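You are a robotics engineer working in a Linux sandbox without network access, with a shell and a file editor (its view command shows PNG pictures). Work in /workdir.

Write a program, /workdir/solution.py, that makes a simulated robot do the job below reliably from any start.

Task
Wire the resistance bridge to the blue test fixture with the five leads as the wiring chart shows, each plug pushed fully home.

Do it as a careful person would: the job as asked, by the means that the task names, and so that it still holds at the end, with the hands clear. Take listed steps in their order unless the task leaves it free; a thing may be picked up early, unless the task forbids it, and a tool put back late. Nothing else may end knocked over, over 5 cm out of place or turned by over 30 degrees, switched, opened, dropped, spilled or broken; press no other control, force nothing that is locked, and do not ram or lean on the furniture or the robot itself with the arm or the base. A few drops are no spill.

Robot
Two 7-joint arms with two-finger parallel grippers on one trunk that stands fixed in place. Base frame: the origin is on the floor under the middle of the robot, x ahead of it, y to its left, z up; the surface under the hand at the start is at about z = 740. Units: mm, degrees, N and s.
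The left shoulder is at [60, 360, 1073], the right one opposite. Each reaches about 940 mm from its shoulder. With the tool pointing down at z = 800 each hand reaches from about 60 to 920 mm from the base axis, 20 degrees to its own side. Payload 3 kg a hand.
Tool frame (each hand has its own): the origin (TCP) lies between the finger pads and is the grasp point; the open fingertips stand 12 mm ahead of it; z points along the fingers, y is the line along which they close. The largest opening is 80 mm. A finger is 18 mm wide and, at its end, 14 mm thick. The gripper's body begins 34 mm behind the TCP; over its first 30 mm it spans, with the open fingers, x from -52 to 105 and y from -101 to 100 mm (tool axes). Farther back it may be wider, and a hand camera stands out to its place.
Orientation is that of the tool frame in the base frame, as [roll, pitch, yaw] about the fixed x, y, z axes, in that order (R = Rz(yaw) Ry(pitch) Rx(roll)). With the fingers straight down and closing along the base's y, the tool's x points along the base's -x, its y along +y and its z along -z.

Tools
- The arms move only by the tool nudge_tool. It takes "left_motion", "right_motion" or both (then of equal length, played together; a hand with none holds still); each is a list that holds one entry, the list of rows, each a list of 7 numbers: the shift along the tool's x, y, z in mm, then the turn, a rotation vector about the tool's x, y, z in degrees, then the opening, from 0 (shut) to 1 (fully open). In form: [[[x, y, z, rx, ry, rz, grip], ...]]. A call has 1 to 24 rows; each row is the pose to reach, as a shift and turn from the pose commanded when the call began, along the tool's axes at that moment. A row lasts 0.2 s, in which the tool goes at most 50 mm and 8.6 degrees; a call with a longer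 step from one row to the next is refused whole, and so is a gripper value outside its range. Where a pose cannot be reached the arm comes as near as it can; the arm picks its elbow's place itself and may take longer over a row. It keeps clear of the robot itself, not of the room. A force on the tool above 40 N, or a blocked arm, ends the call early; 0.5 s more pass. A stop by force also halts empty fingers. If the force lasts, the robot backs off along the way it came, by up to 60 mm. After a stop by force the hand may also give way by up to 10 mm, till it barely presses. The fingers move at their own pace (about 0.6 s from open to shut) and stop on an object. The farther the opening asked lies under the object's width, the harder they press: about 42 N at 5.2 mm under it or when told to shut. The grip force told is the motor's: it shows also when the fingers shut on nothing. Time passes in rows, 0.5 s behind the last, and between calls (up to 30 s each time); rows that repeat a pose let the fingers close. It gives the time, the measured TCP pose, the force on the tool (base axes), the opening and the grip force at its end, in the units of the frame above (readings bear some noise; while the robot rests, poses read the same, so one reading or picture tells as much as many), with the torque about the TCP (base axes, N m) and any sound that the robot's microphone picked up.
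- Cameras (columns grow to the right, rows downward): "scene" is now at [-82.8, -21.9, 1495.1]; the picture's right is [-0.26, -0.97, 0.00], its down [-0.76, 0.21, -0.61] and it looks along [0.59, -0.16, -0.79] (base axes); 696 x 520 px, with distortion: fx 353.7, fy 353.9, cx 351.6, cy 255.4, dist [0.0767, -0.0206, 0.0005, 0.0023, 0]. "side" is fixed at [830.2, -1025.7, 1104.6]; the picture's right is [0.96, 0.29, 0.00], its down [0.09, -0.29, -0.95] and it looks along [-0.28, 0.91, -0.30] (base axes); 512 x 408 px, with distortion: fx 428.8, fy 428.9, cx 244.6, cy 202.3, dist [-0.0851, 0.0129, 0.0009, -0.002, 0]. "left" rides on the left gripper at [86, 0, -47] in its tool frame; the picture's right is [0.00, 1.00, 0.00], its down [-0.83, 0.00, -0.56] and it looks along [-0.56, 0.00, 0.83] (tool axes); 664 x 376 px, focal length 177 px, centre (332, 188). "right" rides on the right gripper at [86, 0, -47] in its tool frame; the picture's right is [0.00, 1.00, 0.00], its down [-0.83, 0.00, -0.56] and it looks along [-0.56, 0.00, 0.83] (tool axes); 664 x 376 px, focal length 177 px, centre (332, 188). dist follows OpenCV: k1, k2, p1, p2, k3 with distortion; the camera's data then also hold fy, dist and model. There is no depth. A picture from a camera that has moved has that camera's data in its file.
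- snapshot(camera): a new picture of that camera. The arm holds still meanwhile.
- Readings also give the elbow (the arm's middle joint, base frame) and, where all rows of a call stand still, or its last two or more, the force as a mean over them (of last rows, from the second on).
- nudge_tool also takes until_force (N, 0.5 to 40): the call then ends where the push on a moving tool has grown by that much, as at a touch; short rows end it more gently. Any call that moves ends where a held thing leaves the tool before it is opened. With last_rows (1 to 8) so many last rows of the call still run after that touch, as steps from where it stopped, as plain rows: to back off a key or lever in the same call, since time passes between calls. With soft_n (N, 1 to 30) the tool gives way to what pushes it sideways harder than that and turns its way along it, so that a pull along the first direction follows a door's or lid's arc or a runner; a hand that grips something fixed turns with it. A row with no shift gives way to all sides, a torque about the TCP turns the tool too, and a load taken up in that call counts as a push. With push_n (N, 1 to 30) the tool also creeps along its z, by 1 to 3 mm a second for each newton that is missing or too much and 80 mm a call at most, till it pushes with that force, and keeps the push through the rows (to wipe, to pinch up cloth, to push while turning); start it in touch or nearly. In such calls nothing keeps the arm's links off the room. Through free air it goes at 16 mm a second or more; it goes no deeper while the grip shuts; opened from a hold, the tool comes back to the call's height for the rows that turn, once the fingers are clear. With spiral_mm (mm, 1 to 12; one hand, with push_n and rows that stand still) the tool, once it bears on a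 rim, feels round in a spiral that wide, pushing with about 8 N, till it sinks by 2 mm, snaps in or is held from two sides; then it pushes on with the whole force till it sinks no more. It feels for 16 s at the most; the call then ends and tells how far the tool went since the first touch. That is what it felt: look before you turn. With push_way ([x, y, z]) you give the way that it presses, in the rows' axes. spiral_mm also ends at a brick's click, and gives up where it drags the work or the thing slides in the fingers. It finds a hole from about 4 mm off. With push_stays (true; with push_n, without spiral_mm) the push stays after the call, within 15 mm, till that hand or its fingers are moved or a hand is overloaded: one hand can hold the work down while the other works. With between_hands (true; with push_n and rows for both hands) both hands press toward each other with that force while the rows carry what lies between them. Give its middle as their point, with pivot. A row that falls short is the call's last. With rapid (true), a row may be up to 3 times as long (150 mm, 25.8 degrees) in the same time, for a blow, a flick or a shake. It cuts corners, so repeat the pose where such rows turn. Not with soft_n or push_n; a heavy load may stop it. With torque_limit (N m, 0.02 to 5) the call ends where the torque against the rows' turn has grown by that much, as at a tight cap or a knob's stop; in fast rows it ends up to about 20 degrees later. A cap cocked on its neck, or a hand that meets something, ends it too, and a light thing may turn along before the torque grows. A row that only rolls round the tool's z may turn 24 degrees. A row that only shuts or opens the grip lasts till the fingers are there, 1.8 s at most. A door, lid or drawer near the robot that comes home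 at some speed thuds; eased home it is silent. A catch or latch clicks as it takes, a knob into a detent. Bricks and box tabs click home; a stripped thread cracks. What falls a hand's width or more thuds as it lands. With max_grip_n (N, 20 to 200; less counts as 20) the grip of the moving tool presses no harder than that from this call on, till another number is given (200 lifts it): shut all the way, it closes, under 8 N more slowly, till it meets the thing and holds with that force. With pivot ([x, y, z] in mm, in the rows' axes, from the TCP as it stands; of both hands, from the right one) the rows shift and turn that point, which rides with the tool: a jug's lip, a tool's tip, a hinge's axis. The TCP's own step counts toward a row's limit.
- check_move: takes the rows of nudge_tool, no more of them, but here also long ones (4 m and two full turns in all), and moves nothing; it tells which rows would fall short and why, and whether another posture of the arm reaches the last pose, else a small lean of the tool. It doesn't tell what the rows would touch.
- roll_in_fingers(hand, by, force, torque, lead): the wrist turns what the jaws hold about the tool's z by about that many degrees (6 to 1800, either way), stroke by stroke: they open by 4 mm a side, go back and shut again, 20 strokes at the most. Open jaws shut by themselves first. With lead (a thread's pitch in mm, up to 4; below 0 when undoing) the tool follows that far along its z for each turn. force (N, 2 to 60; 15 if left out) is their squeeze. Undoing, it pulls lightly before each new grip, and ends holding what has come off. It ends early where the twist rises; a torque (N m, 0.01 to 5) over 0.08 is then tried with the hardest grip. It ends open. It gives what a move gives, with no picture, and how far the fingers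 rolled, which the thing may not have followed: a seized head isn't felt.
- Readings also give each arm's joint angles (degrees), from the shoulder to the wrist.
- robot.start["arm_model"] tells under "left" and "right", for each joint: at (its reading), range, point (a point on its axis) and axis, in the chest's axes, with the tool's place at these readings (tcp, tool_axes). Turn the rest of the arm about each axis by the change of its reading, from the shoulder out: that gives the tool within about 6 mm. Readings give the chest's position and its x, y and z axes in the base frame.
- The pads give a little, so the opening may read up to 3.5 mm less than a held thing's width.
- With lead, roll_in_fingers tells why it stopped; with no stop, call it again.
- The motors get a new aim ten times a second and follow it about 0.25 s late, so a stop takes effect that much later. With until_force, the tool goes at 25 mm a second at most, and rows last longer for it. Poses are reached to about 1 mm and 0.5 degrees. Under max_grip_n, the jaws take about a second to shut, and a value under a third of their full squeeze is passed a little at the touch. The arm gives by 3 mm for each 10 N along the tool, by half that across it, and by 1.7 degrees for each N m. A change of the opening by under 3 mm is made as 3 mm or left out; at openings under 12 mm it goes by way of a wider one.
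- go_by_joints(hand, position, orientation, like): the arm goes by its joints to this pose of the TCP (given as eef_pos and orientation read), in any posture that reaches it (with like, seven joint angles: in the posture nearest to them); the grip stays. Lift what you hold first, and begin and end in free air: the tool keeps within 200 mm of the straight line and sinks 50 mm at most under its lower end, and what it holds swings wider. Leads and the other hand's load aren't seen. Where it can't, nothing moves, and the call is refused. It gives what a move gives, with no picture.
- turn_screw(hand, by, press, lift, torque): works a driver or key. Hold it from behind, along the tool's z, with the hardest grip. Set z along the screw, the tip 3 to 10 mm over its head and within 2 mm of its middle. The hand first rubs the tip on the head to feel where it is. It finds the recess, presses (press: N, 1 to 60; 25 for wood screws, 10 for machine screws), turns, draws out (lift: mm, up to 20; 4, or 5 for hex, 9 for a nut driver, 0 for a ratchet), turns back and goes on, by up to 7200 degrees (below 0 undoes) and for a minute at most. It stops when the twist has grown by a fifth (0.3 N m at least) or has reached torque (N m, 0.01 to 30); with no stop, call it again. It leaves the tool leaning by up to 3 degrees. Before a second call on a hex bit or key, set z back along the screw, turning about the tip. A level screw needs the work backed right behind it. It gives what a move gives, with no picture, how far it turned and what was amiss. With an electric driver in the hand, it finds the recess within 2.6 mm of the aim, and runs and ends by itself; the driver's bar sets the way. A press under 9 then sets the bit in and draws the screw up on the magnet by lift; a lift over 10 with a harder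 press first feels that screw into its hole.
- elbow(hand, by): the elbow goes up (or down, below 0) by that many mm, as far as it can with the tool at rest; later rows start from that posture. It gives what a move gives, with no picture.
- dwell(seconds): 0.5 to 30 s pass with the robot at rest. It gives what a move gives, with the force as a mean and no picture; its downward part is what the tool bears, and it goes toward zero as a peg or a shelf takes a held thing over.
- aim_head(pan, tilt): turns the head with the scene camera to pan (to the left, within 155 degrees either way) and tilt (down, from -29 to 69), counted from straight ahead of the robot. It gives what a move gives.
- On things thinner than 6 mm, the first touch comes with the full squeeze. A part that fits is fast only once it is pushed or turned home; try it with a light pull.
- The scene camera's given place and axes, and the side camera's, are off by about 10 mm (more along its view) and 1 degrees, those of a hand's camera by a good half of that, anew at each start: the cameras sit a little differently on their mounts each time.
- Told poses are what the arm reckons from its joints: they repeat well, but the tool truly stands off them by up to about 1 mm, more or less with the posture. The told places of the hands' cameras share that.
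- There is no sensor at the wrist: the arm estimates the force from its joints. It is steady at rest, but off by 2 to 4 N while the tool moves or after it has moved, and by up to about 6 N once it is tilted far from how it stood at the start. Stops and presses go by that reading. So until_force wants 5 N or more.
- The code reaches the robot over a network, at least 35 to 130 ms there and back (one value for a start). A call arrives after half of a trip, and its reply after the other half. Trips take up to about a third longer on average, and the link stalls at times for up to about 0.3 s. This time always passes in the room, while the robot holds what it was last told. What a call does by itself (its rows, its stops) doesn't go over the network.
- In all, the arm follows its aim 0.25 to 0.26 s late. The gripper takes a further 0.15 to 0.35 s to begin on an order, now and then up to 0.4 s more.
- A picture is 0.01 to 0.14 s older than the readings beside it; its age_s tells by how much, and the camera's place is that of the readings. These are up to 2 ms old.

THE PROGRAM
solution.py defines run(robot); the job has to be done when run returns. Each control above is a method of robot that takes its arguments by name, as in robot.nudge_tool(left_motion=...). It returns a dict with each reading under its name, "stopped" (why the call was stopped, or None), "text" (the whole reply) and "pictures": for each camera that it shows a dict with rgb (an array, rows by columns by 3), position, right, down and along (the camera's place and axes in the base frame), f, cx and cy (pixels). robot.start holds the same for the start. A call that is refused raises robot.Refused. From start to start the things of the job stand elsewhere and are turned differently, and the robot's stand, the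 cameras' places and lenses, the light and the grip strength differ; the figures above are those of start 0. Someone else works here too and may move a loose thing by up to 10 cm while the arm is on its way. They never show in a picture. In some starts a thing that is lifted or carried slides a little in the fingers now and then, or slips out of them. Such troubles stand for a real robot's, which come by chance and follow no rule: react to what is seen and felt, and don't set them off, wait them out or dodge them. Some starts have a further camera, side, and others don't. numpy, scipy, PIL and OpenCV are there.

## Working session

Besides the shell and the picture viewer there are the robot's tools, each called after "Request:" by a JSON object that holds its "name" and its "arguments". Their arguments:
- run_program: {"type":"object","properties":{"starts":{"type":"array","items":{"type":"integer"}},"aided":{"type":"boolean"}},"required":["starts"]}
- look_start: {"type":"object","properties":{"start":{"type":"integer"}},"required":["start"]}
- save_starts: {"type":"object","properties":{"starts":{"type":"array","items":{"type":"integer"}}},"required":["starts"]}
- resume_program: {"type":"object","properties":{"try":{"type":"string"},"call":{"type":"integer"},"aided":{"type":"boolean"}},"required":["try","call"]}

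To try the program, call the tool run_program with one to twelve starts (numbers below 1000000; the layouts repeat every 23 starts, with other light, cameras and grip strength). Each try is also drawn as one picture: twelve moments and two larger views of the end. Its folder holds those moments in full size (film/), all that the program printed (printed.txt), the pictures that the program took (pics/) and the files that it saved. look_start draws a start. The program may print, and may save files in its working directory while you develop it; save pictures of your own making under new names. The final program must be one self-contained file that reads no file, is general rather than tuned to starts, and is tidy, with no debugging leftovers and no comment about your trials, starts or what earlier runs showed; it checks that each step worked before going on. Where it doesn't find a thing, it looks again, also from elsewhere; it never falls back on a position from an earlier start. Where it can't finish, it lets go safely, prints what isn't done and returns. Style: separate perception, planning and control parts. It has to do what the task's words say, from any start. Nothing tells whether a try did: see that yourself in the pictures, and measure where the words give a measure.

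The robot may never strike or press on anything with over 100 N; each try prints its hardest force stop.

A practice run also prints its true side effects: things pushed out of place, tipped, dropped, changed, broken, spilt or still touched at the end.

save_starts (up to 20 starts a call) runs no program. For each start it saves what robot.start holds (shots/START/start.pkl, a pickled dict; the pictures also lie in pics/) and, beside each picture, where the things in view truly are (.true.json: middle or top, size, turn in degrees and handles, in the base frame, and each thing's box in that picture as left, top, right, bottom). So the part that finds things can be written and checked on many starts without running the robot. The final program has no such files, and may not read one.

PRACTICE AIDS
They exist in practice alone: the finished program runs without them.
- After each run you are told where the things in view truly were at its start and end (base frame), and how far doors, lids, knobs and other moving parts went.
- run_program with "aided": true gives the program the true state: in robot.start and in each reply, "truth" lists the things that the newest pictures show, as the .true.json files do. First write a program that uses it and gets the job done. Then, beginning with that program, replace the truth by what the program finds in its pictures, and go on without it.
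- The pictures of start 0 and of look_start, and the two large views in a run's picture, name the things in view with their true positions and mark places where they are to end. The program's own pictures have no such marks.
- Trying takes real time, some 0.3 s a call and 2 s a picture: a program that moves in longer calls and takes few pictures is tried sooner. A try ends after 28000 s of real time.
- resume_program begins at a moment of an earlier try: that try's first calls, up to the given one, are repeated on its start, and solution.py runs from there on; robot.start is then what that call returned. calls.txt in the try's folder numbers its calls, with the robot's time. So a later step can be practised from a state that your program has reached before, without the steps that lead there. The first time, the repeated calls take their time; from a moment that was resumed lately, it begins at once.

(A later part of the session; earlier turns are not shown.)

View /workdir/v/sc0.png

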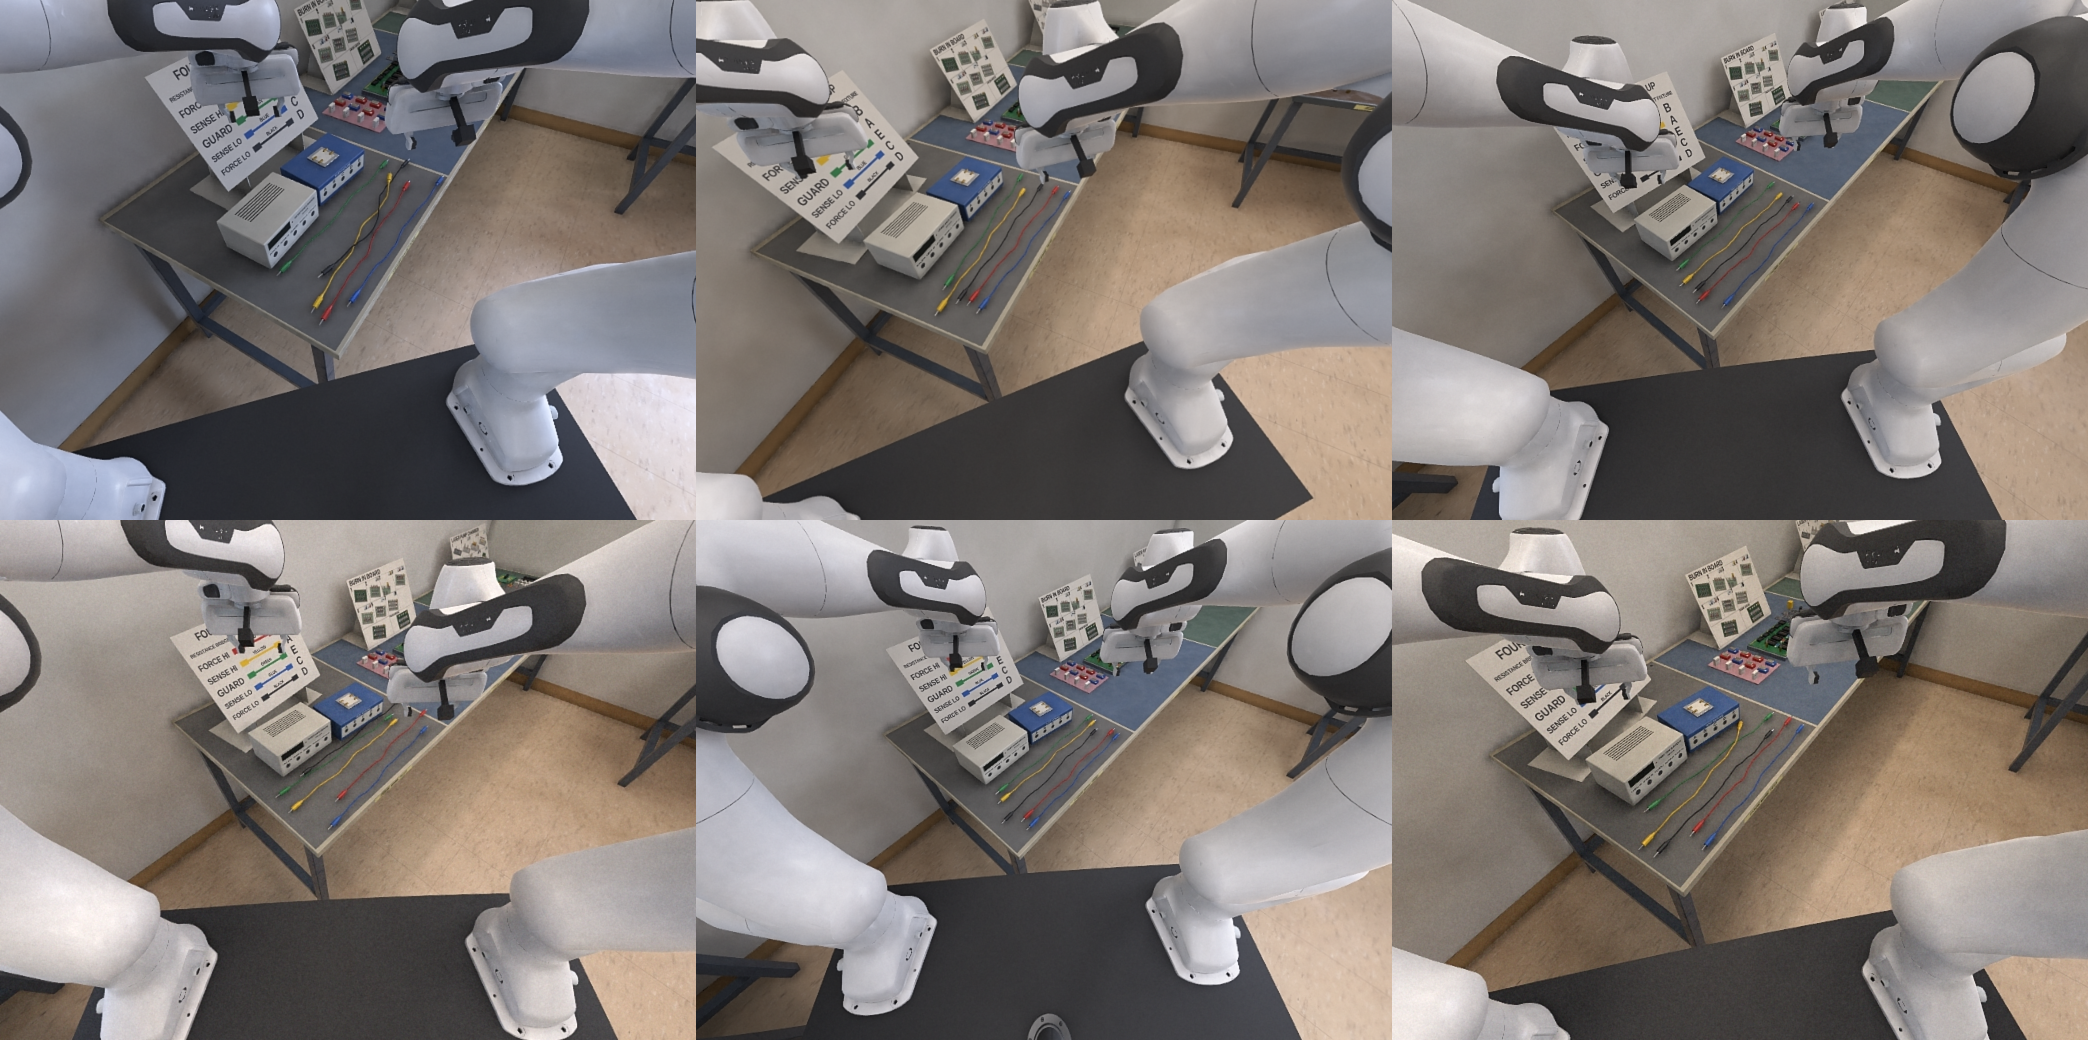

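View /workdir/v/sc6.png

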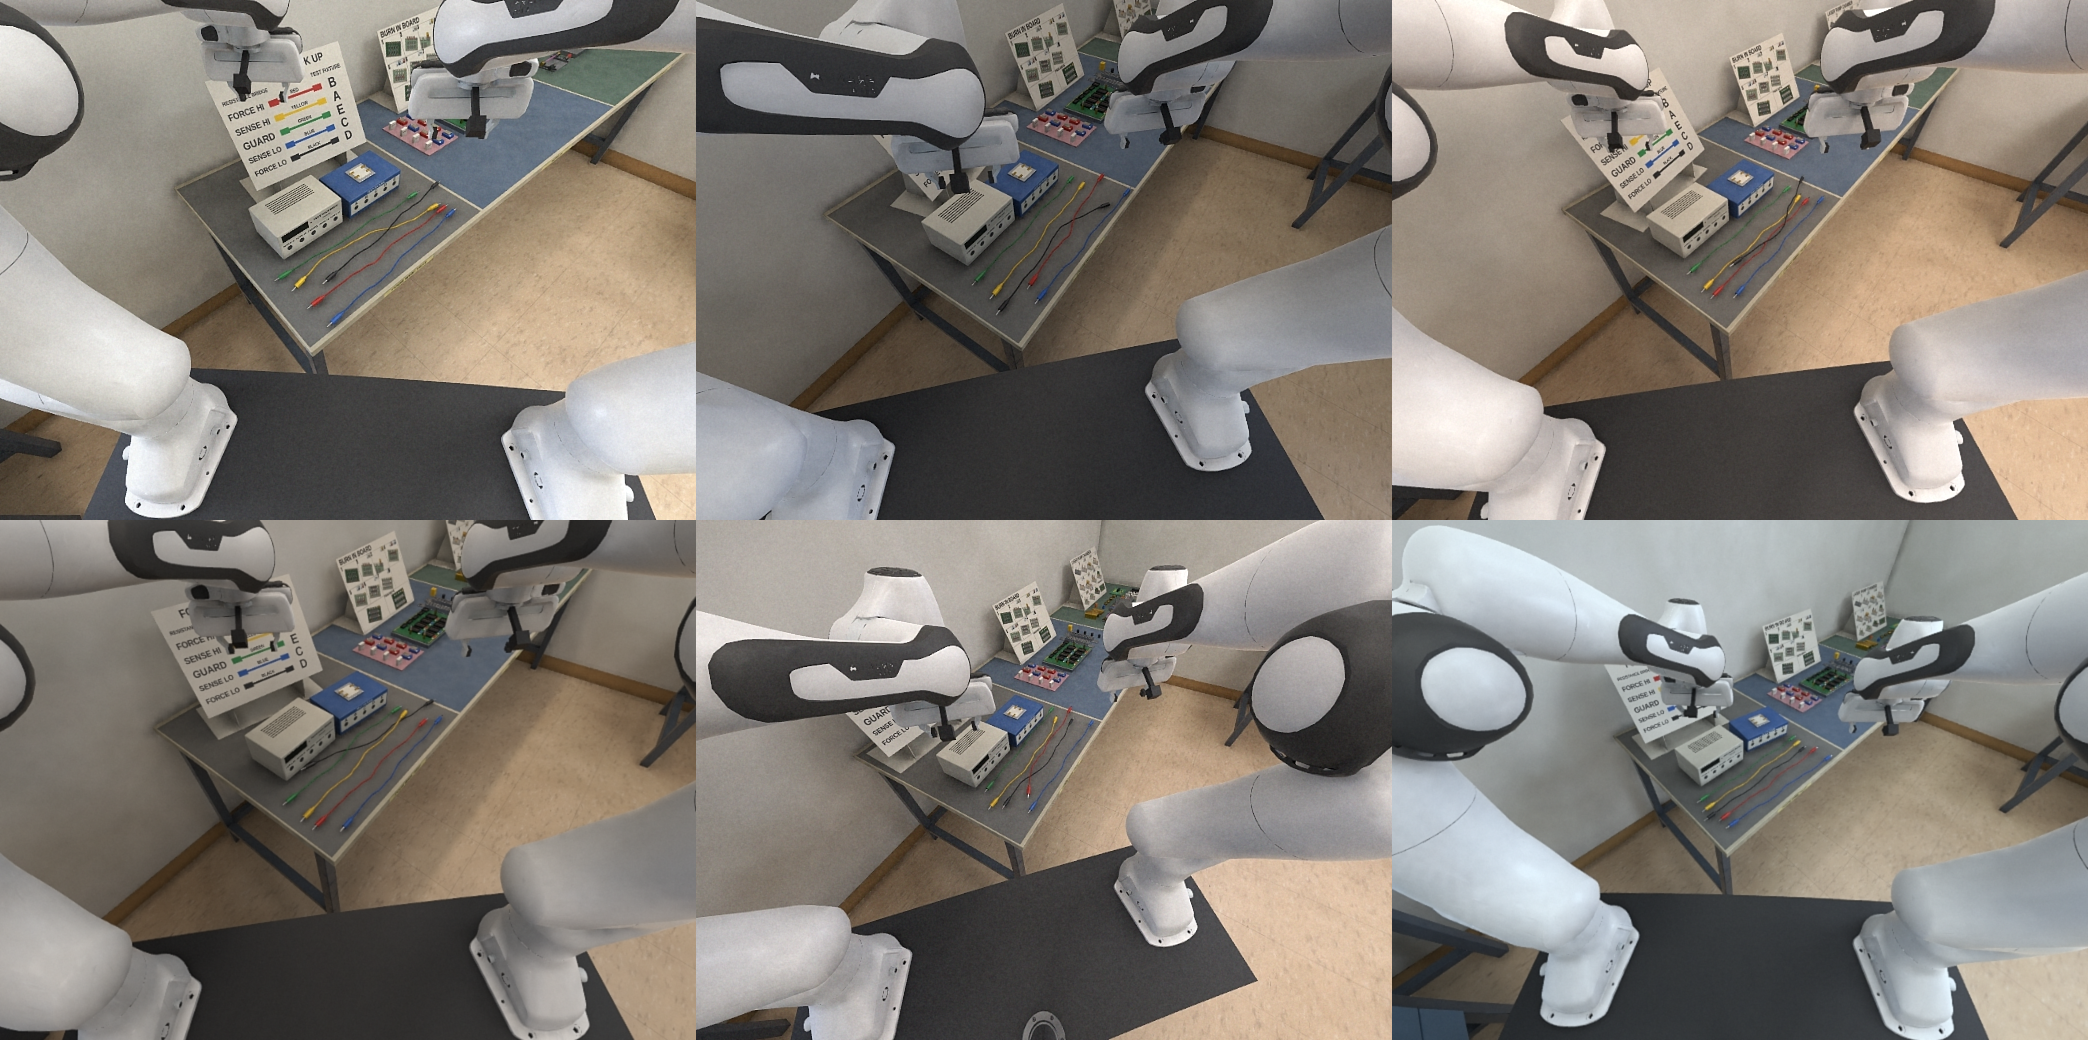

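```bash
cd /workdir; python3 -c "
import pickle,json,cv2,numpy as np
for g in (0,12):
    ims=[cv2.imread(f'shots/{n}/pics/000_side.png') for n in range(g,g+12)]
    print([i.shape for i in ims])
    ims=[cv2.resize(i,(512,408)) for i in ims]
    cv2.imwrite(f'v/sd{g}.png',np.vstack([np.hstack(ims[k:k+4]) for k in (0,4,8)]))
for n in range(26):
    s=pickle.load(open(f'shots/{n}/start.pkl','rb'))
    print(n,[(c,p['f'],p['cx'],p['cy'],p['rgb'].shape[:2],p.get('dist')) for c,p in s['pictures'].items() if c in('left','right')], s['pictures']['scene']['f'],s['pictures']['scene']['position'],s['pictures']['side']['position'])
"
```

```text
[(408, 512, 3), (408, 512, 3), (408, 512, 3), (408, 512, 3), (408, 512, 3), (408, 512, 3), (408, 512, 3), (408, 512, 3), (408, 512, 3), (408, 512, 3), (408, 512, 3), (408, 512, 3)]
[(408, 512, 3), (408, 512, 3), (408, 512, 3), (408, 512, 3), (408, 512, 3), (408, 512, 3), (408, 512, 3), (408, 512, 3), (408, 512, 3), (408, 512, 3), (408, 512, 3), (408, 512, 3)]
0 [('right', 177.2, 332.0, 188.0, (376, 664), None), ('left', 177.2, 332.0, 188.0, (376, 664), None)] 353.7 [ -82.8  -21.9 1495.1] [  830.2 -1025.7  1104.6]
1 [('right', 177.2, 332.0, 188.0, (376, 664), None), ('left', 177.2, 332.0, 188.0, (376, 664), None)] 323.2 [ -83.6  -32.  1498.3] [ -16.1  -61.  1453. ]
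2 [('right', 177.2, 332.0, 188.0, (376, 664), None), ('left', 177.2, 332.0, 188.0, (376, 664), None)] 290.7 [ -80.   -10.8 1496. ] [-192.4  154.  1134.2]
3 [('right', 177.2, 332.0, 188.0, (376, 664), None), ('left', 177.2, 332.0, 188.0, (376, 664), None)] 293.8 [ -77.7   -5.5 1498.3] [ 802.4 -896.7 1132.9]
4 [('right', 177.2, 332.0, 188.0, (376, 664), None), ('left', 177.2, 332.0, 188.0, (376, 664), None)] 258.1 [ -79.8   -5.8 1495.6] [ 593.  -891.7 1146.8]
5 [('right', 177.2, 332.0, 188.0, (376, 664), None), ('left', 177.2, 332.0, 188.0, (376, 664), None)] 346.4 [ -76.2  -16.4 1502.3] [ 488.7 -318.5 1720.4]
6 [('right', 177.2, 332.0, 188.0, (376, 664), None), ('left', 177.2, 332.0, 188.0, (376, 664), None)] 324.0 [ -80.1    4.9 1495.1] [ 599.5 -840.1 1103. ]
7 [('right', 177.2, 332.0, 188.0, (376, 664), None), ('left', 177.2, 332.0, 188.0, (376, 664), None)] 306.9 [ -80.9  -16.9 1496. ] [-238.7 -143.9 1158.9]
8 [('right', 177.2, 332.0, 188.0, (376, 664), None), ('left', 177.2, 332.0, 188.0, (376, 664), None)] 296.0 [ -77.4  -10.1 1499.2] [  43.4 -138.8 1495.3]
9 [('right', 177.2, 332.0, 188.0, (376, 664), None), ('left', 177.2, 332.0, 188.0, (376, 664), None)] 332.4 [ -77.8  -11.6 1499. ] [ 893.1 -983.6 1083.9]
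10 [('right', 177.2, 332.0, 188.0, (376, 664), None), ('left', 177.2, 332.0, 188.0, (376, 664), None)] 257.9 [ -81.1  -22.1 1497.4] [ 350.8 -340.2 1814. ]
11 [('right', 177.2, 332.0, 188.0, (376, 664), None), ('left', 177.2, 332.0, 188.0, (376, 664), None)] 255.2 [ -76.5    1.6 1499.7] [ 685.7 -905.6 1112.5]
12 [('right', 177.2, 332.0, 188.0, (376, 664), None), ('left', 177.2, 332.0, 188.0, (376, 664), None)] 255.9 [ -79.3   -5.6 1496.1] [ 743.1 -929.3 1211.7]
13 [('right', 177.2, 332.0, 188.0, (376, 664), None), ('left', 177.2, 332.0, 188.0, (376, 664), None)] 305.9 [ -80.5   -4.3 1494.6] [ 747.6 -872.4 1143.5]
14 [('right', 177.2, 332.0, 188.0, (376, 664), None), ('left', 177.2, 332.0, 188.0, (376, 664), None)] 299.5 [ -80.8  -24.6 1498.6] [ 423.8 -349.2 1784.8]
15 [('right', 177.2, 332.0, 188.0, (376, 664), None), ('left', 177.2, 332.0, 188.0, (376, 664), None)] 278.5 [ -78.9  -10.  1497.1] [1.9900e+01 3.0000e-01 1.5329e+03]
16 [('right', 177.2, 332.0, 188.0, (376, 664), None), ('left', 177.2, 332.0, 188.0, (376, 664), None)] 263.5 [ -82.6  -22.4 1495.7] [ 639.8 -968.9 1257.6]
17 [('right', 177.2, 332.0, 188.0, (376, 664), None), ('left', 177.2, 332.0, 188.0, (376, 664), None)] 338.0 [ -75.9  -15.2 1502.5] [ -16.2   32.1 1463.2]
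18 [('right', 177.2, 332.0, 188.0, (376, 664), None), ('left', 177.2, 332.0, 188.0, (376, 664), None)] 353.9 [ -77.7  -11.1 1499.1] [  84.1   88.3 1574.2]
19 [('right', 177.2, 332.0, 188.0, (376, 664), None), ('left', 177.2, 332.0, 188.0, (376, 664), None)] 334.6 [ -80.7  -18.5 1496.8] [-200.9  133.9 1087.5]
20 [('right', 177.2, 332.0, 188.0, (376, 664), None), ('left', 177.2, 332.0, 188.0, (376, 664), None)] 297.2 [ -81.9  -15.1 1494.4] [ -86.9 -243.7 1429.3]
21 [('right', 177.2, 332.0, 188.0, (376, 664), None), ('left', 177.2, 332.0, 188.0, (376, 664), None)] 313.9 [ -88.9  -11.2 1486.1] [  28.7 -168.3 1514.6]
22 [('right', 177.2, 332.0, 188.0, (376, 664), None), ('left', 177.2, 332.0, 188.0, (376, 664), None)] 273.2 [ -76.5   -8.7 1500.3] [ -31.9   82.8 1386.5]
23 [('right', 177.2, 332.0, 188.0, (376, 664), None), ('left', 177.2, 332.0, 188.0, (376, 664), None)] 296.5 [ -83.   -21.4 1494.9] [  46.9    8.8 1551.1]
24 [('right', 177.2, 332.0, 188.0, (376, 664), None), ('left', 177.2, 332.0, 188.0, (376, 664), None)] 337.9 [ -76.1  -13.7 1501.8] [ 388.2 -246.6 1734.8]
25 [('right', 177.2, 332.0, 188.0, (376, 664), None), ('left', 177.2, 332.0, 188.0, (376, 664), None)] 352.4 [ -79.9  -12.5 1496.3] [ 784.1 -931.9 1114.1]
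```

View /workdir/v/sd0.png

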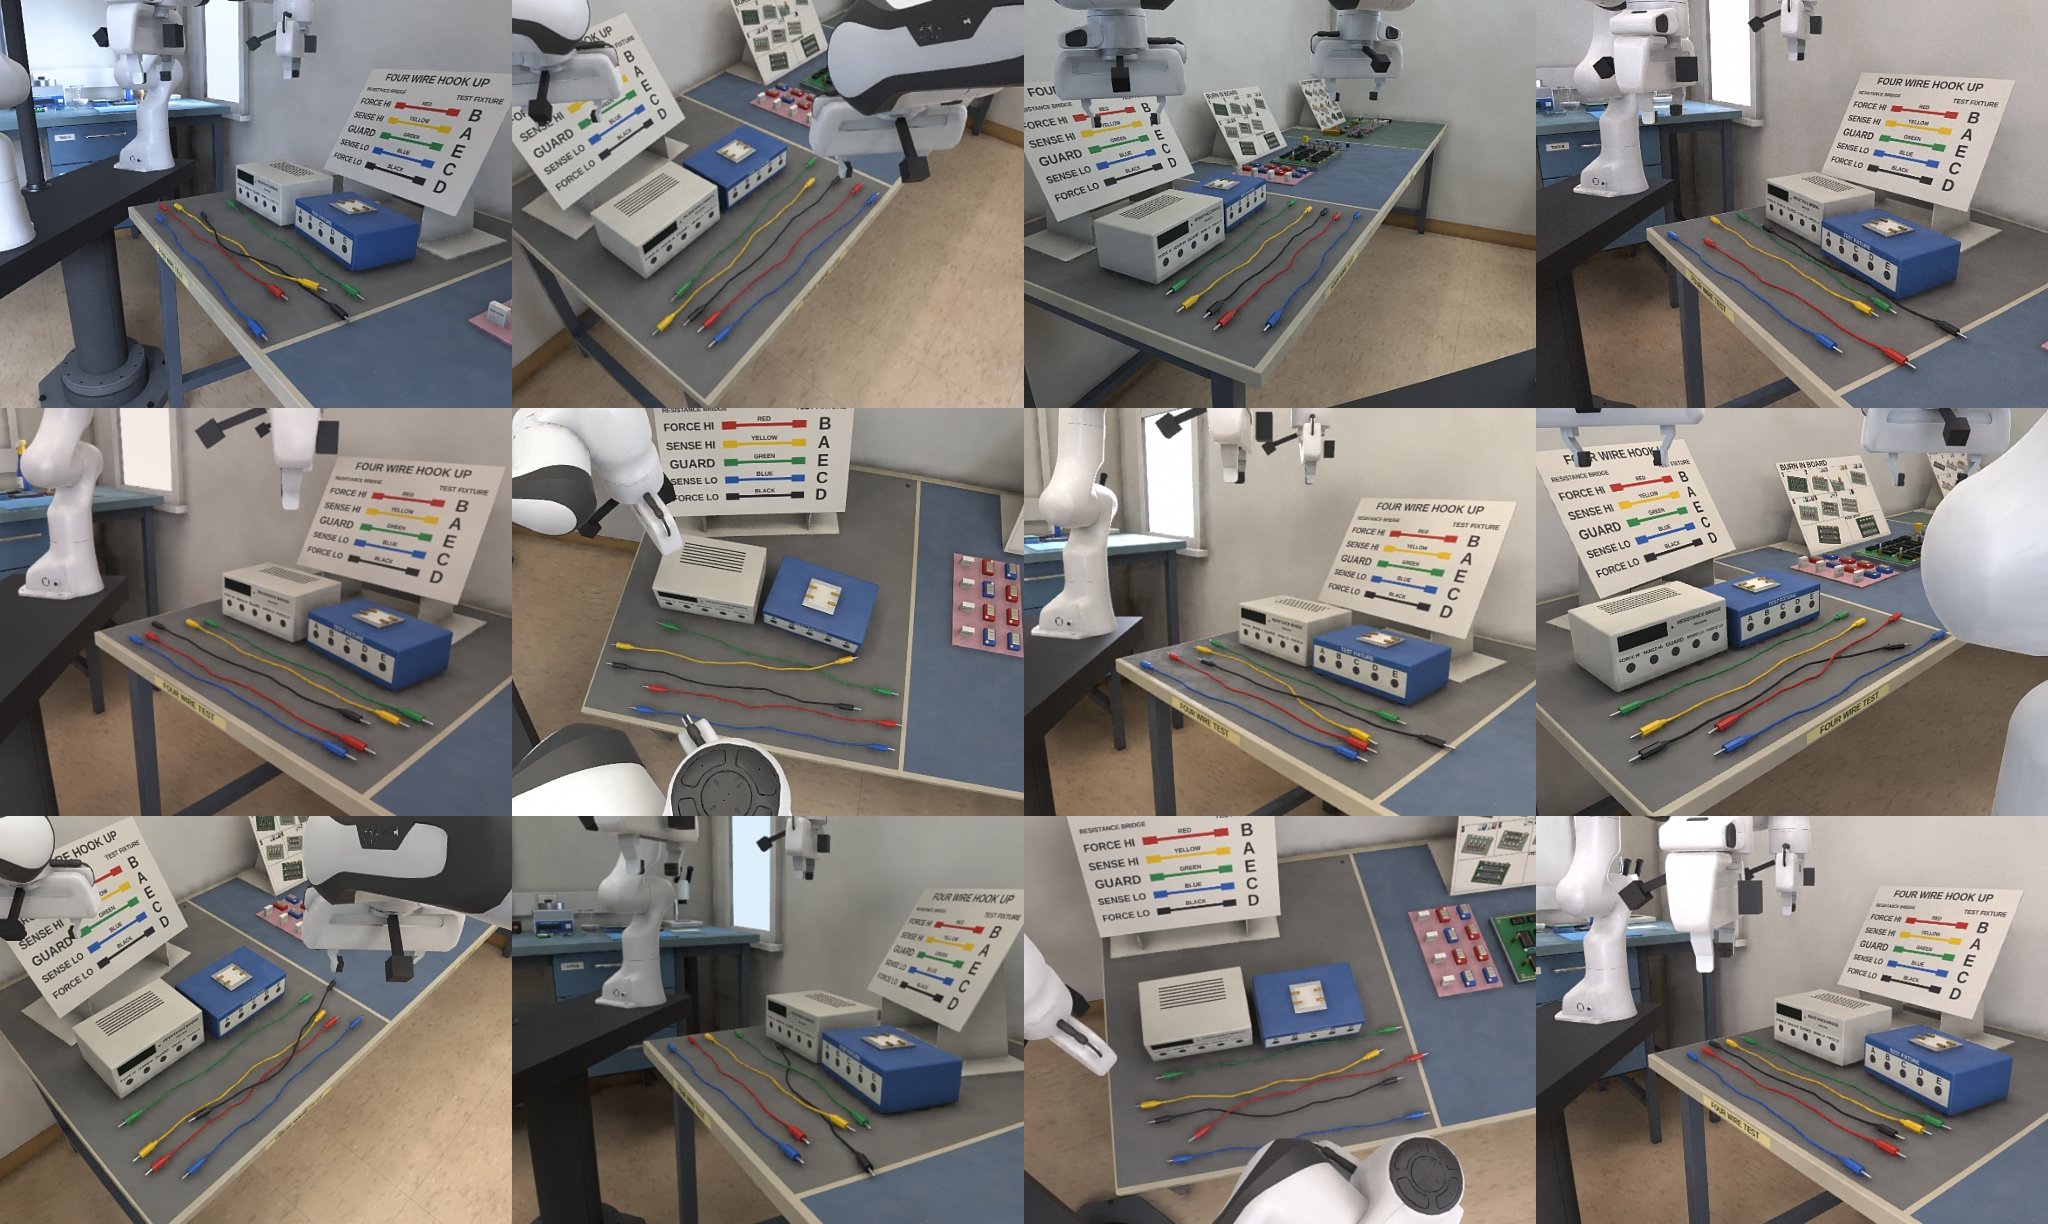

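View /workdir/v/sd12.png

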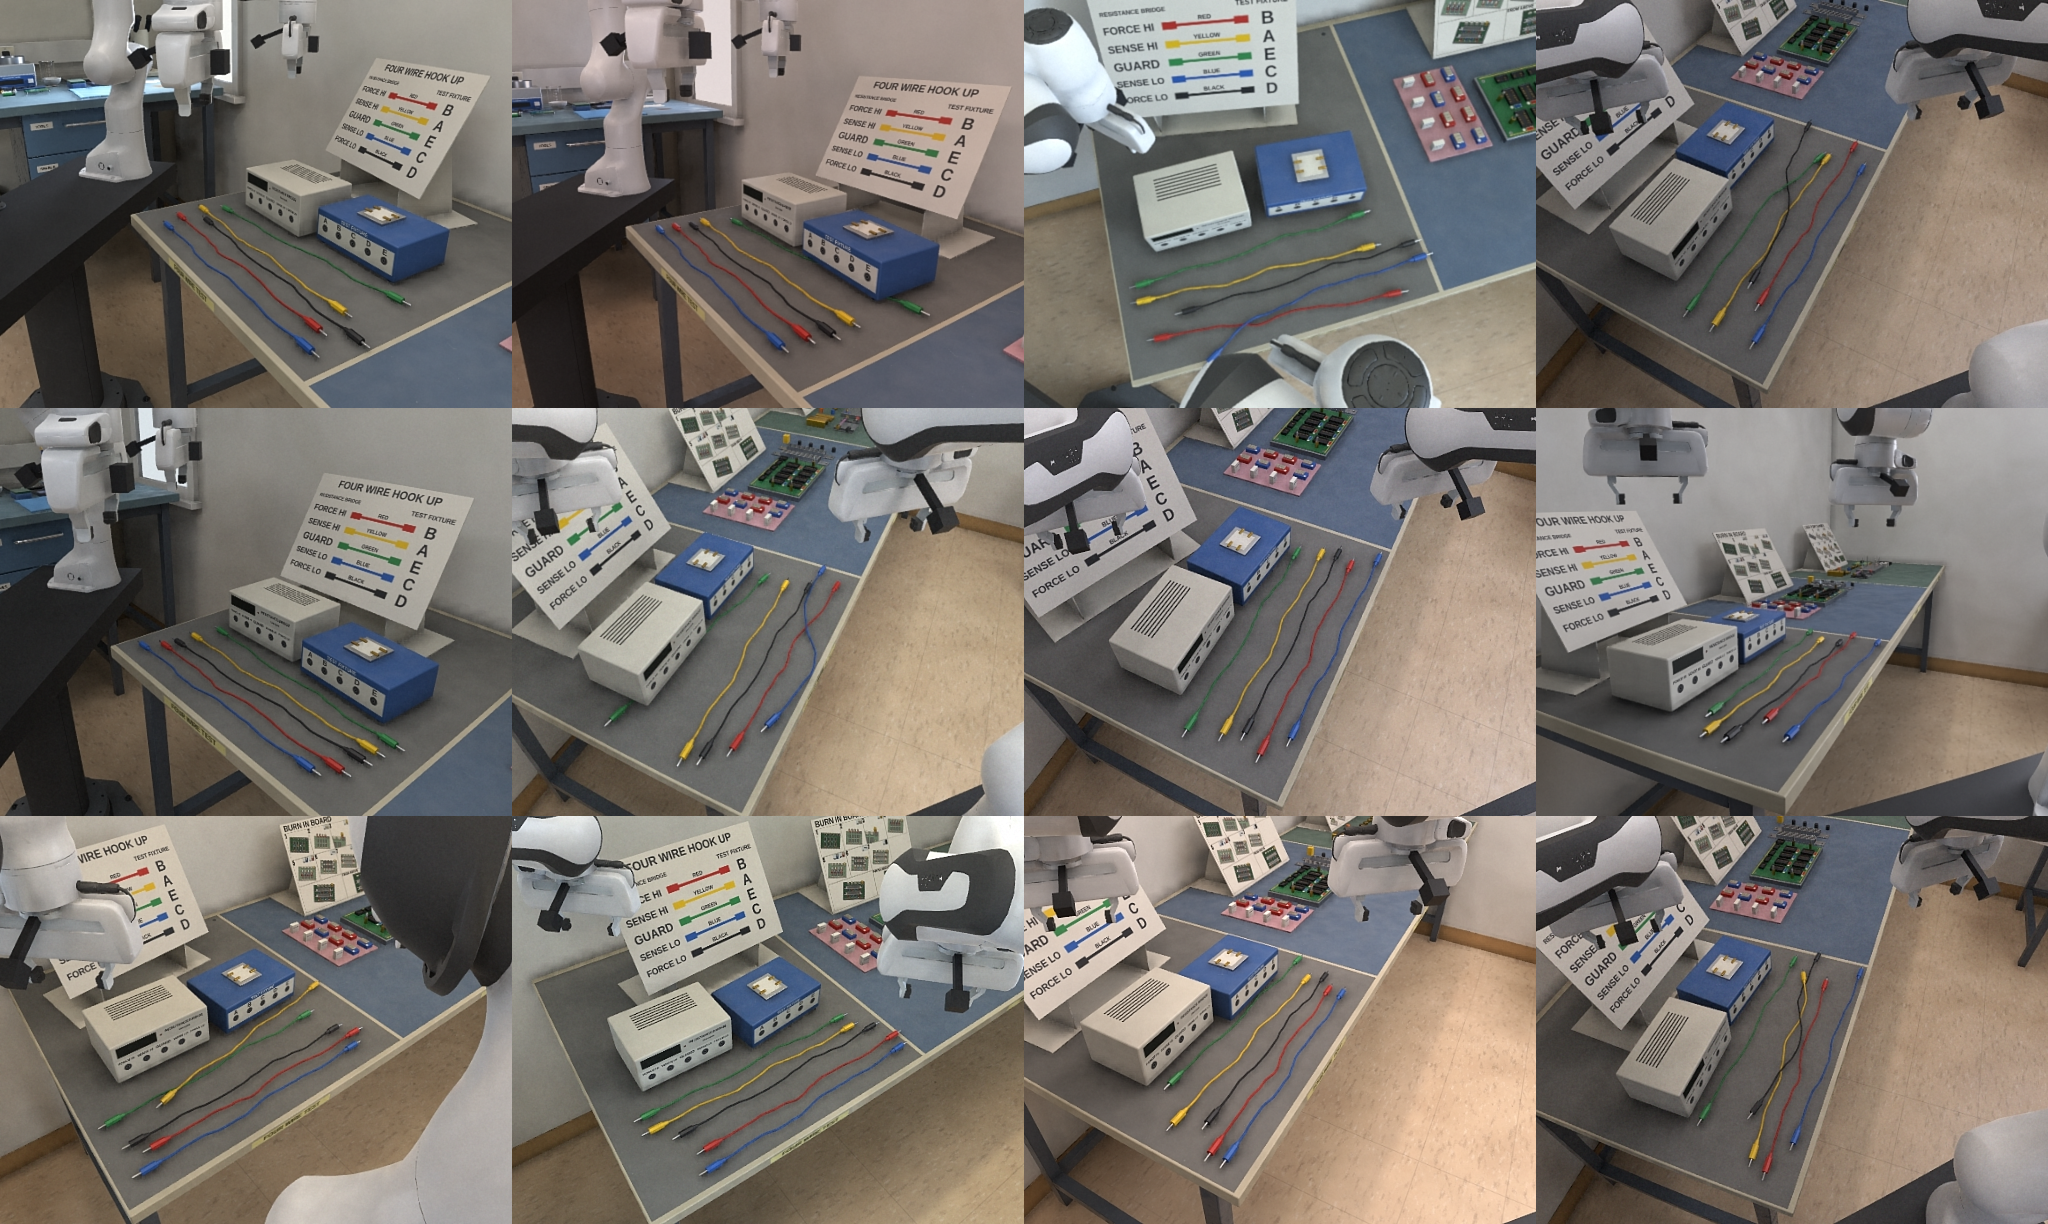

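```bash
cd /workdir; cat > truthlib.py <<'E'
import json,glob,numpy as np
def load(n):
    T={}
    for f in glob.glob(f'shots/{n}/pics/*.true.json'):
        for t in json.load(open(f))['things']:
            T[(t['name'],tuple(t['centre']))]=t
    return list(T.values())
E
python3 -c "
from truthlib import *
U=np.array([.7071,-.7071]);V=np.array([.7071,.7071])
for n in range(26):
    T=load(n)
    b=[t for t in T if t['name']=='resistance bridge'][0]['centre']
    o=np.array(b[:2])-75*V
    s=''
    for c in ('green','yellow','black','red','blue'):
        P=[t for t in T if t['name']==c+' banana plug']
        P=sorted([((np.array(t['centre'][:2])-o)@U,(np.array(t['centre'][:2])-o)@V,t['centre'][2],t['yaw']-45) for t in P])
        s+=c[:3]+' '+' '.join('(%4d,%4d,%d,%3d)'%(p[0],p[1],p[2]-740,p[3]) for p in P)+' '
    print('%2d'%n,s)
"
python3 -c "
import cv2
a=cv2.imread('shots/4/pics/000_side.png')[0:130,150:360]
b=cv2.imread('shots/11/pics/000_side.png')[0:170,100:330]
c=cv2.imread('shots/19/pics/000_side.png')[0:170,0:230]
import numpy as np
cv2.imwrite('v/a.png',np.hstack([cv2.resize(x,(int(x.shape[1]*500/x.shape[0]),500),interpolation=cv2.INTER_CUBIC) for x in (a,b,c)]))
"
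```

```text
 0 gre ( -92, -26,6, -3) ( 419, -54,6, -3) yel (-136,-157,6,  5) ( 369, -98,7, 22) bla ( -43,-124,6,-13) ( 458,-113,6, -4) red (-152,-192,6,  3) ( 359,-163,6,  3) blu ( -77,-226,6, -2) ( 434,-243,6, -2) 
 1 gre ( -88, -75,6,  4) ( 423, -44,6,  4) yel (-161,-105,6,  2) ( 351, -89,6,  2) bla (-111,-135,6,  0) ( 400,-137,6,  0) red (-103,-166,6, -3) ( 407,-194,6, -3) blu (-113,-202,6, -4) ( 397,-243,6, -4) 
 2 gre (-101, -35,6,  1) ( 410, -26,6,  1) yel (-135, -86,6,  0) ( 377, -90,6,  0) bla (-127,-133,6,  0) ( 384,-132,6,  0) red (-147,-166,6, -1) ( 365,-173,6, -1) blu (-113,-232,6,  2) ( 398,-217,6,  2) 
 3 gre (-151, -46,6, -2) ( 361, -67,6, -2) yel (-161,-115,6,  2) ( 351, -98,6,  2) bla ( -45, -37,6,  0) ( 467, -33,6,  0) red ( -40,-188,6,  4) ( 471,-150,6,  4) blu (-120,-240,6,  4) ( 391,-207,6,  4) 
 4 gre ( -86, -55,6, -1) ( 425, -63,6, -1) yel (-108, -89,6, -1) ( 405, -95,6, -1) bla (-149,-152,6,  2) ( 362,-132,6,  2) red (-103,-195,6,  1) ( 408,-186,6,  1) blu (-113,-229,6,  1) ( 399,-217,6,  1) 
 5 gre ( -83, -40,6, -7) ( 426, -99,6, -3) yel (-170,-109,6,  2) ( 333, -43,7, 25) bla (-164,-154,6,  1) ( 347,-148,6,  1) red ( -70,-189,6,  2) ( 441,-166,6,  2) blu ( -84,-238,6,  2) ( 427,-219,6,  2) 
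 6 gre (-146, -43,6, -2) ( 366, -65,6, -2) yel (-128, -96,6, 14) ( 371,-148,6, -6) bla ( -53,-136,6,  6) ( 456, -81,6,  5) red (-128,-171,6,  0) ( 383,-171,6,  0) blu (-122,-243,6,  5) ( 388,-202,6,  5) 
 7 gre (-124, -52,6,  1) ( 387, -45,6,  1) yel (-131,-120,6,  3) ( 381, -95,6,  3) bla (-157,-164,6,  1) ( 337,-213,6,-31) red ( -50,-183,6,  6) ( 457,-130,6,  4) blu ( -74,-230,6, -1) ( 438,-244,6, -1) 
 8 gre (-123, -50,6, -2) ( 388, -67,6, -2) yel (-144,-127,6,  2) ( 366,-129,6,  9) bla ( -19,-138,6,-10) ( 475, -80,6, 14) red (-144,-164,6,  0) ( 369,-162,6,  0) blu (-101,-214,6,  1) ( 411,-203,6,  1) 
 9 gre (-151, -53,7, -4) ( 357, -76,7,-11) yel (-159,-126,6,  2) ( 352,-109,7,  6) bla ( -28,  -9,6,-17) ( 460,-149,6,-15) red (-158,-169,6, -2) ( 354,-184,6, -2) blu (-118,-229,6,  1) ( 395,-219,6,  1) 
10 gre ( -82, -38,6,  2) ( 429, -19,6,  2) yel (-133, -95,6, -1) ( 375, -69,6, 16) bla (-108,-133,6,  3) ( 398,-138,6,  5) red ( -30,-176,7, 28) ( 471, -95,6,  8) blu ( -79,-221,6,  0) ( 432,-223,6,  0) 
11 gre (-140, -51,6,  0) ( 371, -55,6,  0) yel (-151, -94,6,  0) ( 361, -91,6,  0) bla (-168,-129,6,  0) ( 343,-132,6,  0) red (-136,-164,6, -1) ( 376,-171,6, -1) blu (-134,-205,6, -4) ( 377,-241,6, -4) 
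12 gre (-111, -55,6,  6) ( 398,   0,6,  6) yel (-143,-105,6,  0) ( 369,-106,6,  0) bla ( -70,-128,6, -1) ( 441,-136,6, -1) red (-127,-171,6,  0) ( 384,-172,6,  0) blu ( -94,-219,6,  1) ( 418,-214,6,  1) 
13 gre ( -87, -29,6,  6) ( 422,  21,6,  6) yel (-128, -96,6,  0) ( 384, -96,6,  0) bla (-120,-130,6, -1) ( 392,-142,6, -1) red (-133,-170,6, -1) ( 379,-179,6, -1) blu (-137,-209,6, -2) ( 374,-224,6, -2) 
14 gre (-156, -63,6,  3) ( 355, -38,6,  3) yel (-161,-100,6, -2) ( 352,-118,6, -2) bla ( -70,-147,6,  1) ( 442,-135,6,  1) red (-139,-187,6, -3) ( 371,-233,6, -5) blu ( -41,-256,6, 30) ( 456,-173,6,  2) 
15 gre (-142, -57,6,  0) ( 363,-111,6,-13) yel (-144,-120,6,  0) ( 367,-130,6, -5) bla ( -29,-137,7,  2) ( 465, -31,7,  5) red ( -66,-176,6,  0) ( 446,-176,6,  0) blu (-139,-207,6, -2) ( 373,-224,6, -2) 
16 gre (-106, -26,6, -3) ( 405, -56,6, -3) yel (-119, -92,6,  0) ( 393, -95,6,  0) bla (-120,-139,6,  1) ( 392,-127,6,  1) red (-127,-171,6,  0) ( 385,-171,6,  0) blu (-159,-211,6,  1) ( 354,-205,6,  1) 
17 gre (-156,  42,7, -8) ( 350, -33,6, -8) yel (-162,-118,6,  3) ( 349, -91,6,  3) bla (-145,-149,6,  0) ( 367,-148,6,  1) red (-107,-190,6, -4) ( 404,-212,6, -2) blu ( -36,-229,6,-16) ( 451,-156,6, -2) 
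18 gre (-156, -48,6,  0) ( 354, -45,6,  0) yel (-133,-112,6,  1) ( 378,-102,6,  1) bla (-114,-149,6,  1) ( 398,-140,6,  1) red (-140,-193,6,  1) ( 373,-182,6,  1) blu ( -87,-231,6, -1) ( 425,-237,6, -1) 
19 gre ( -72, -62,6,  3) ( 440, -36,6,  3) yel (-129, -93,6,  0) ( 383, -89,6,  0) bla (-127,-132,6, -1) ( 385,-143,6, -1) red ( -49,-161,6,  0) ( 463,-157,6,  0) blu ( -85,-217,6, -2) ( 426,-235,6, -2) 
20 gre (-163, -79,6,  2) ( 348, -62,6,  2) yel ( -52, -93,7, 16) ( 449,  12,6, 11) bla (-144,-147,6,  1) ( 366,-140,6,  1) red (-117,-176,6,  0) ( 395,-177,6,  0) blu (-154,-210,6,  0) ( 358,-207,6,  0) 
21 gre (-127, -58,6,  0) ( 384, -57,6,  0) yel (-128, -96,6,  0) ( 384, -96,6,  0) bla ( -82,-136,6,  1) ( 430,-125,6,  1) red ( -57,-189,6,  1) ( 454,-176,6,  1) blu ( -75,-229,6,  2) ( 436,-210,6,  2) 
22 gre ( -74, -33,6, -2) ( 438, -48,6, -2) yel (-146, -96,6, -1) ( 366,-106,6, -1) bla (-113,-147,6,  1) ( 399,-142,6,  1) red (-163,-187,6,  1) ( 349,-173,6,  1) blu (-161,-216,6,  1) ( 352,-207,6,  1) 
23 gre ( -92, -26,6, -3) ( 419, -54,6, -3) yel (-136,-157,6,  5) ( 369, -98,7, 22) bla ( -43,-124,6,-13) ( 458,-113,6, -4) red (-152,-192,6,  3) ( 359,-163,6,  3) blu ( -77,-226,6, -2) ( 434,-243,6, -2) 
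24 gre ( -88, -75,6,  4) ( 423, -44,6,  4) yel (-161,-105,6,  2) ( 351, -89,6,  2) bla (-111,-135,6,  0) ( 400,-137,6,  0) red (-103,-166,6, -3) ( 407,-194,6, -3) blu (-113,-202,6, -4) ( 397,-243,6, -4) 
25 gre (-101, -35,6,  1) ( 410, -26,6,  1) yel (-135, -86,6,  0) ( 377, -90,6,  0) bla (-127,-133,6,  0) ( 384,-132,6,  0) red (-147,-166,6, -1) ( 365,-173,6, -1) blu (-113,-232,6,  2) ( 398,-217,6,  2) 
```

View /workdir/v/a.png

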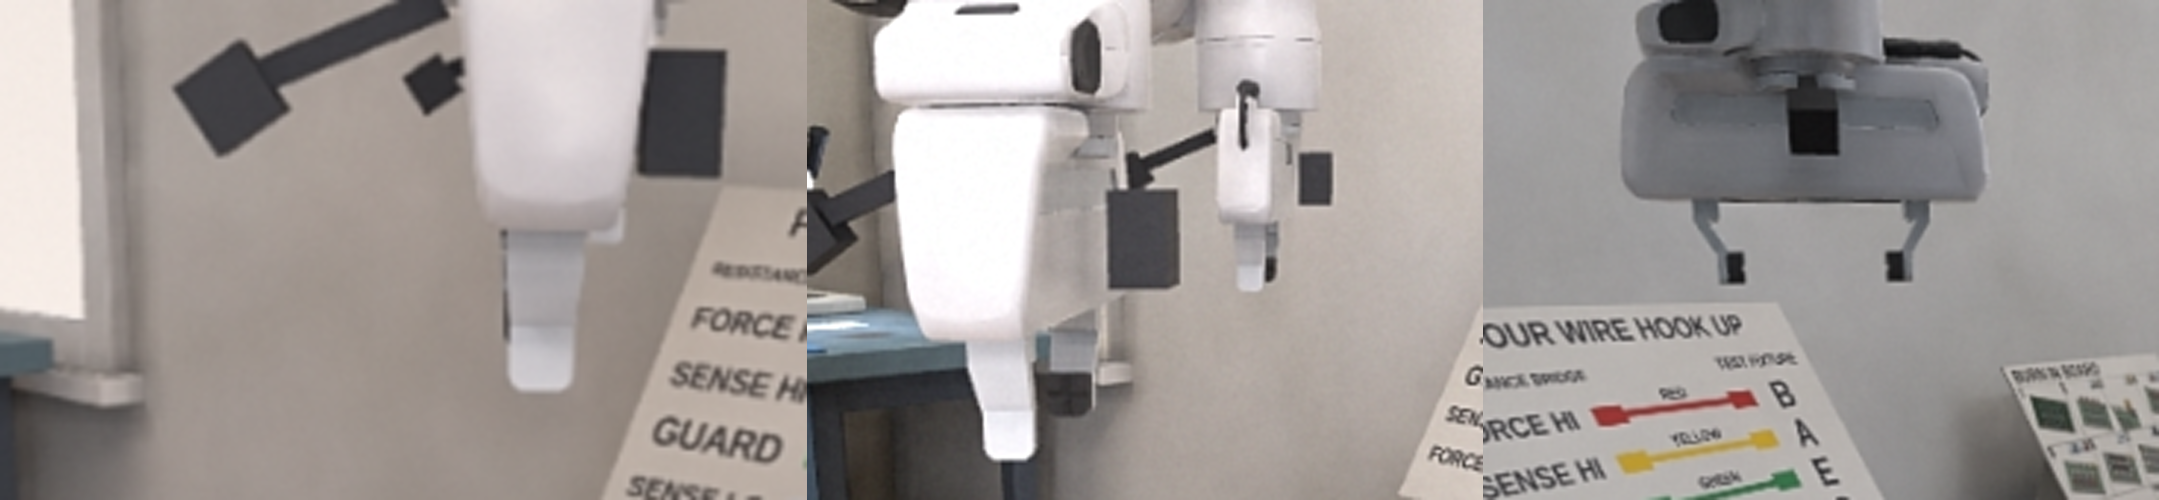

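```bash
cd /workdir; cat > base.py <<'E'
import numpy as np, cv2, time, pickle, os
from scipy.spatial.transform import Rotation as Rot
EZ=np.array([0,0,1.])
def unit(v): v=np.asarray(v,float); return v/np.linalg.norm(v)
def head(deg): return np.array([np.cos(np.radians(deg)),np.sin(np.radians(deg)),0])
def oriA(hd,tilt):
    d=head(hd); t=np.radians(tilt)
    z=d*np.sin(t)-EZ*np.cos(t); x=d*np.cos(t)+EZ*np.sin(t)
    return np.column_stack([x,np.cross(z,x),z])
def oriB(hd,tilt): return oriA(hd+180,-tilt)
class Bot:
    def __init__(s,robot): s.r=robot; s.last=robot.start; s.grip={'left':1.,'right':1.}; s.log=[]
    def pose(s,h): return np.array(s.last[h+'_eef_pos'],float),Rot.from_euler('xyz',s.last[h+'_orientation'],degrees=True).as_matrix()
    def call(s,name,**kw):
        t=time.time(); r=getattr(s.r,name)(**kw)
        if 'left_eef_pos' in r: s.last=r
        print('#',name,{k:v for k,v in kw.items() if 'motion' not in k},'wall %.1f'%(time.time()-t),'t',r.get('time_s'),'stopped',r.get('stopped'),'pics',list(r.get('pictures',{})))
        return r
    def move(s,h,p,R=None,grip=None,step=45,turn=8,hold=0,**kw):
        if grip is not None: s.grip[h]=grip
        for _ in range(6):
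            p0,R0=s.pose(h)
            if R is None: R=R0
            d=R0.T@(np.asarray(p,float)-p0); w=np.degrees(Rot.from_matrix(R0.T@R).as_rotvec())
            n=max(1,int(np.ceil(max(np.linalg.norm(d)/step,np.linalg.norm(w)/turn))))
            rows=[[*map(float,d*k/n),*map(float,w*k/n),s.grip[h]] for k in range(1,min(n,24)+1)]
            rows=(rows+[rows[-1]]*hold)[:24]
            r=s.call('nudge_tool',**{h+'_motion':[rows]},**kw)
            if n<=24 or r['stopped']: break
        p1,R1=s.pose(h)
        print('   ',h,'err',np.round(p1-p,1),'ang %.1f'%np.degrees(Rot.from_matrix(R1.T@R).magnitude()),'q',r[h+'_joint angles'],'F',r[h+'_ft_force'],'w',r[h+'_width'])
        return r
    def joints(s,h,p,R,like=None):
        kw=dict(hand=h,position=[float(x) for x in p],orientation=[float(x) for x in Rot.from_matrix(R).as_euler('xyz',degrees=True)])
        if like is not None: kw['like']=[float(x) for x in like]
        r=s.call('go_by_joints',**kw)
        print('   q',r[h+'_joint angles'])
        return r
    def snap(s,c,name):
        r=s.call('snapshot',camera=c)
        pic=r['pictures'][c]
        pickle.dump({k:v for k,v in r.items()},open(name+'.pkl','wb'))
        return pic
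E
cat > e1.py <<'E'
def run(robot):
    b=Bot(robot)
    print(os.getcwd(), os.listdir('.'), os.path.exists('/workdir/base.py'))
    T=robot.start['truth']
    T=T['things'] if isinstance(T,dict) else T
    br=[t for t in T if t['name']=='resistance bridge'][0]
    U=head(-45);V=head(45)
    o=np.array([*br['centre'][:2],740.])-75*V
    W=lambda u,v,z:o+u*U+v*V+z*EZ
    r=b.move('left',[350,330,1100]); print(r['text'])
    r=b.call('snapshot',camera='scene'); print(r['text']); print(r.keys())
    b.move('right',W(130,-150,250),oriB(45,0)); b.snap('right','a0')
    b.move('right',W(0,-80,110),oriB(45,15)); b.snap('right','a1')
    b.move('right',W(0,-60,60),oriB(45,15)); b.snap('right','a2')
    b.move('right',W(250,-80,110),oriB(45,15)); b.snap('right','a3')
    b.move('right',W(250,-70,60),oriB(45,15)); b.snap('right','a4')
    b.move('right',W(380,-100,60),oriB(45,-25)); b.snap('right','a5')
    b.move('right',W(130,-100,200),oriB(45,-34)); b.snap('right','a6')
    b.snap('side','a7')
    r=b.call('check_move',right_motion=[[[0,0,0,0,0,170,1]]]); print(r)
E
cat base.py e1.py > solution.py
```

```text
(no output)
```

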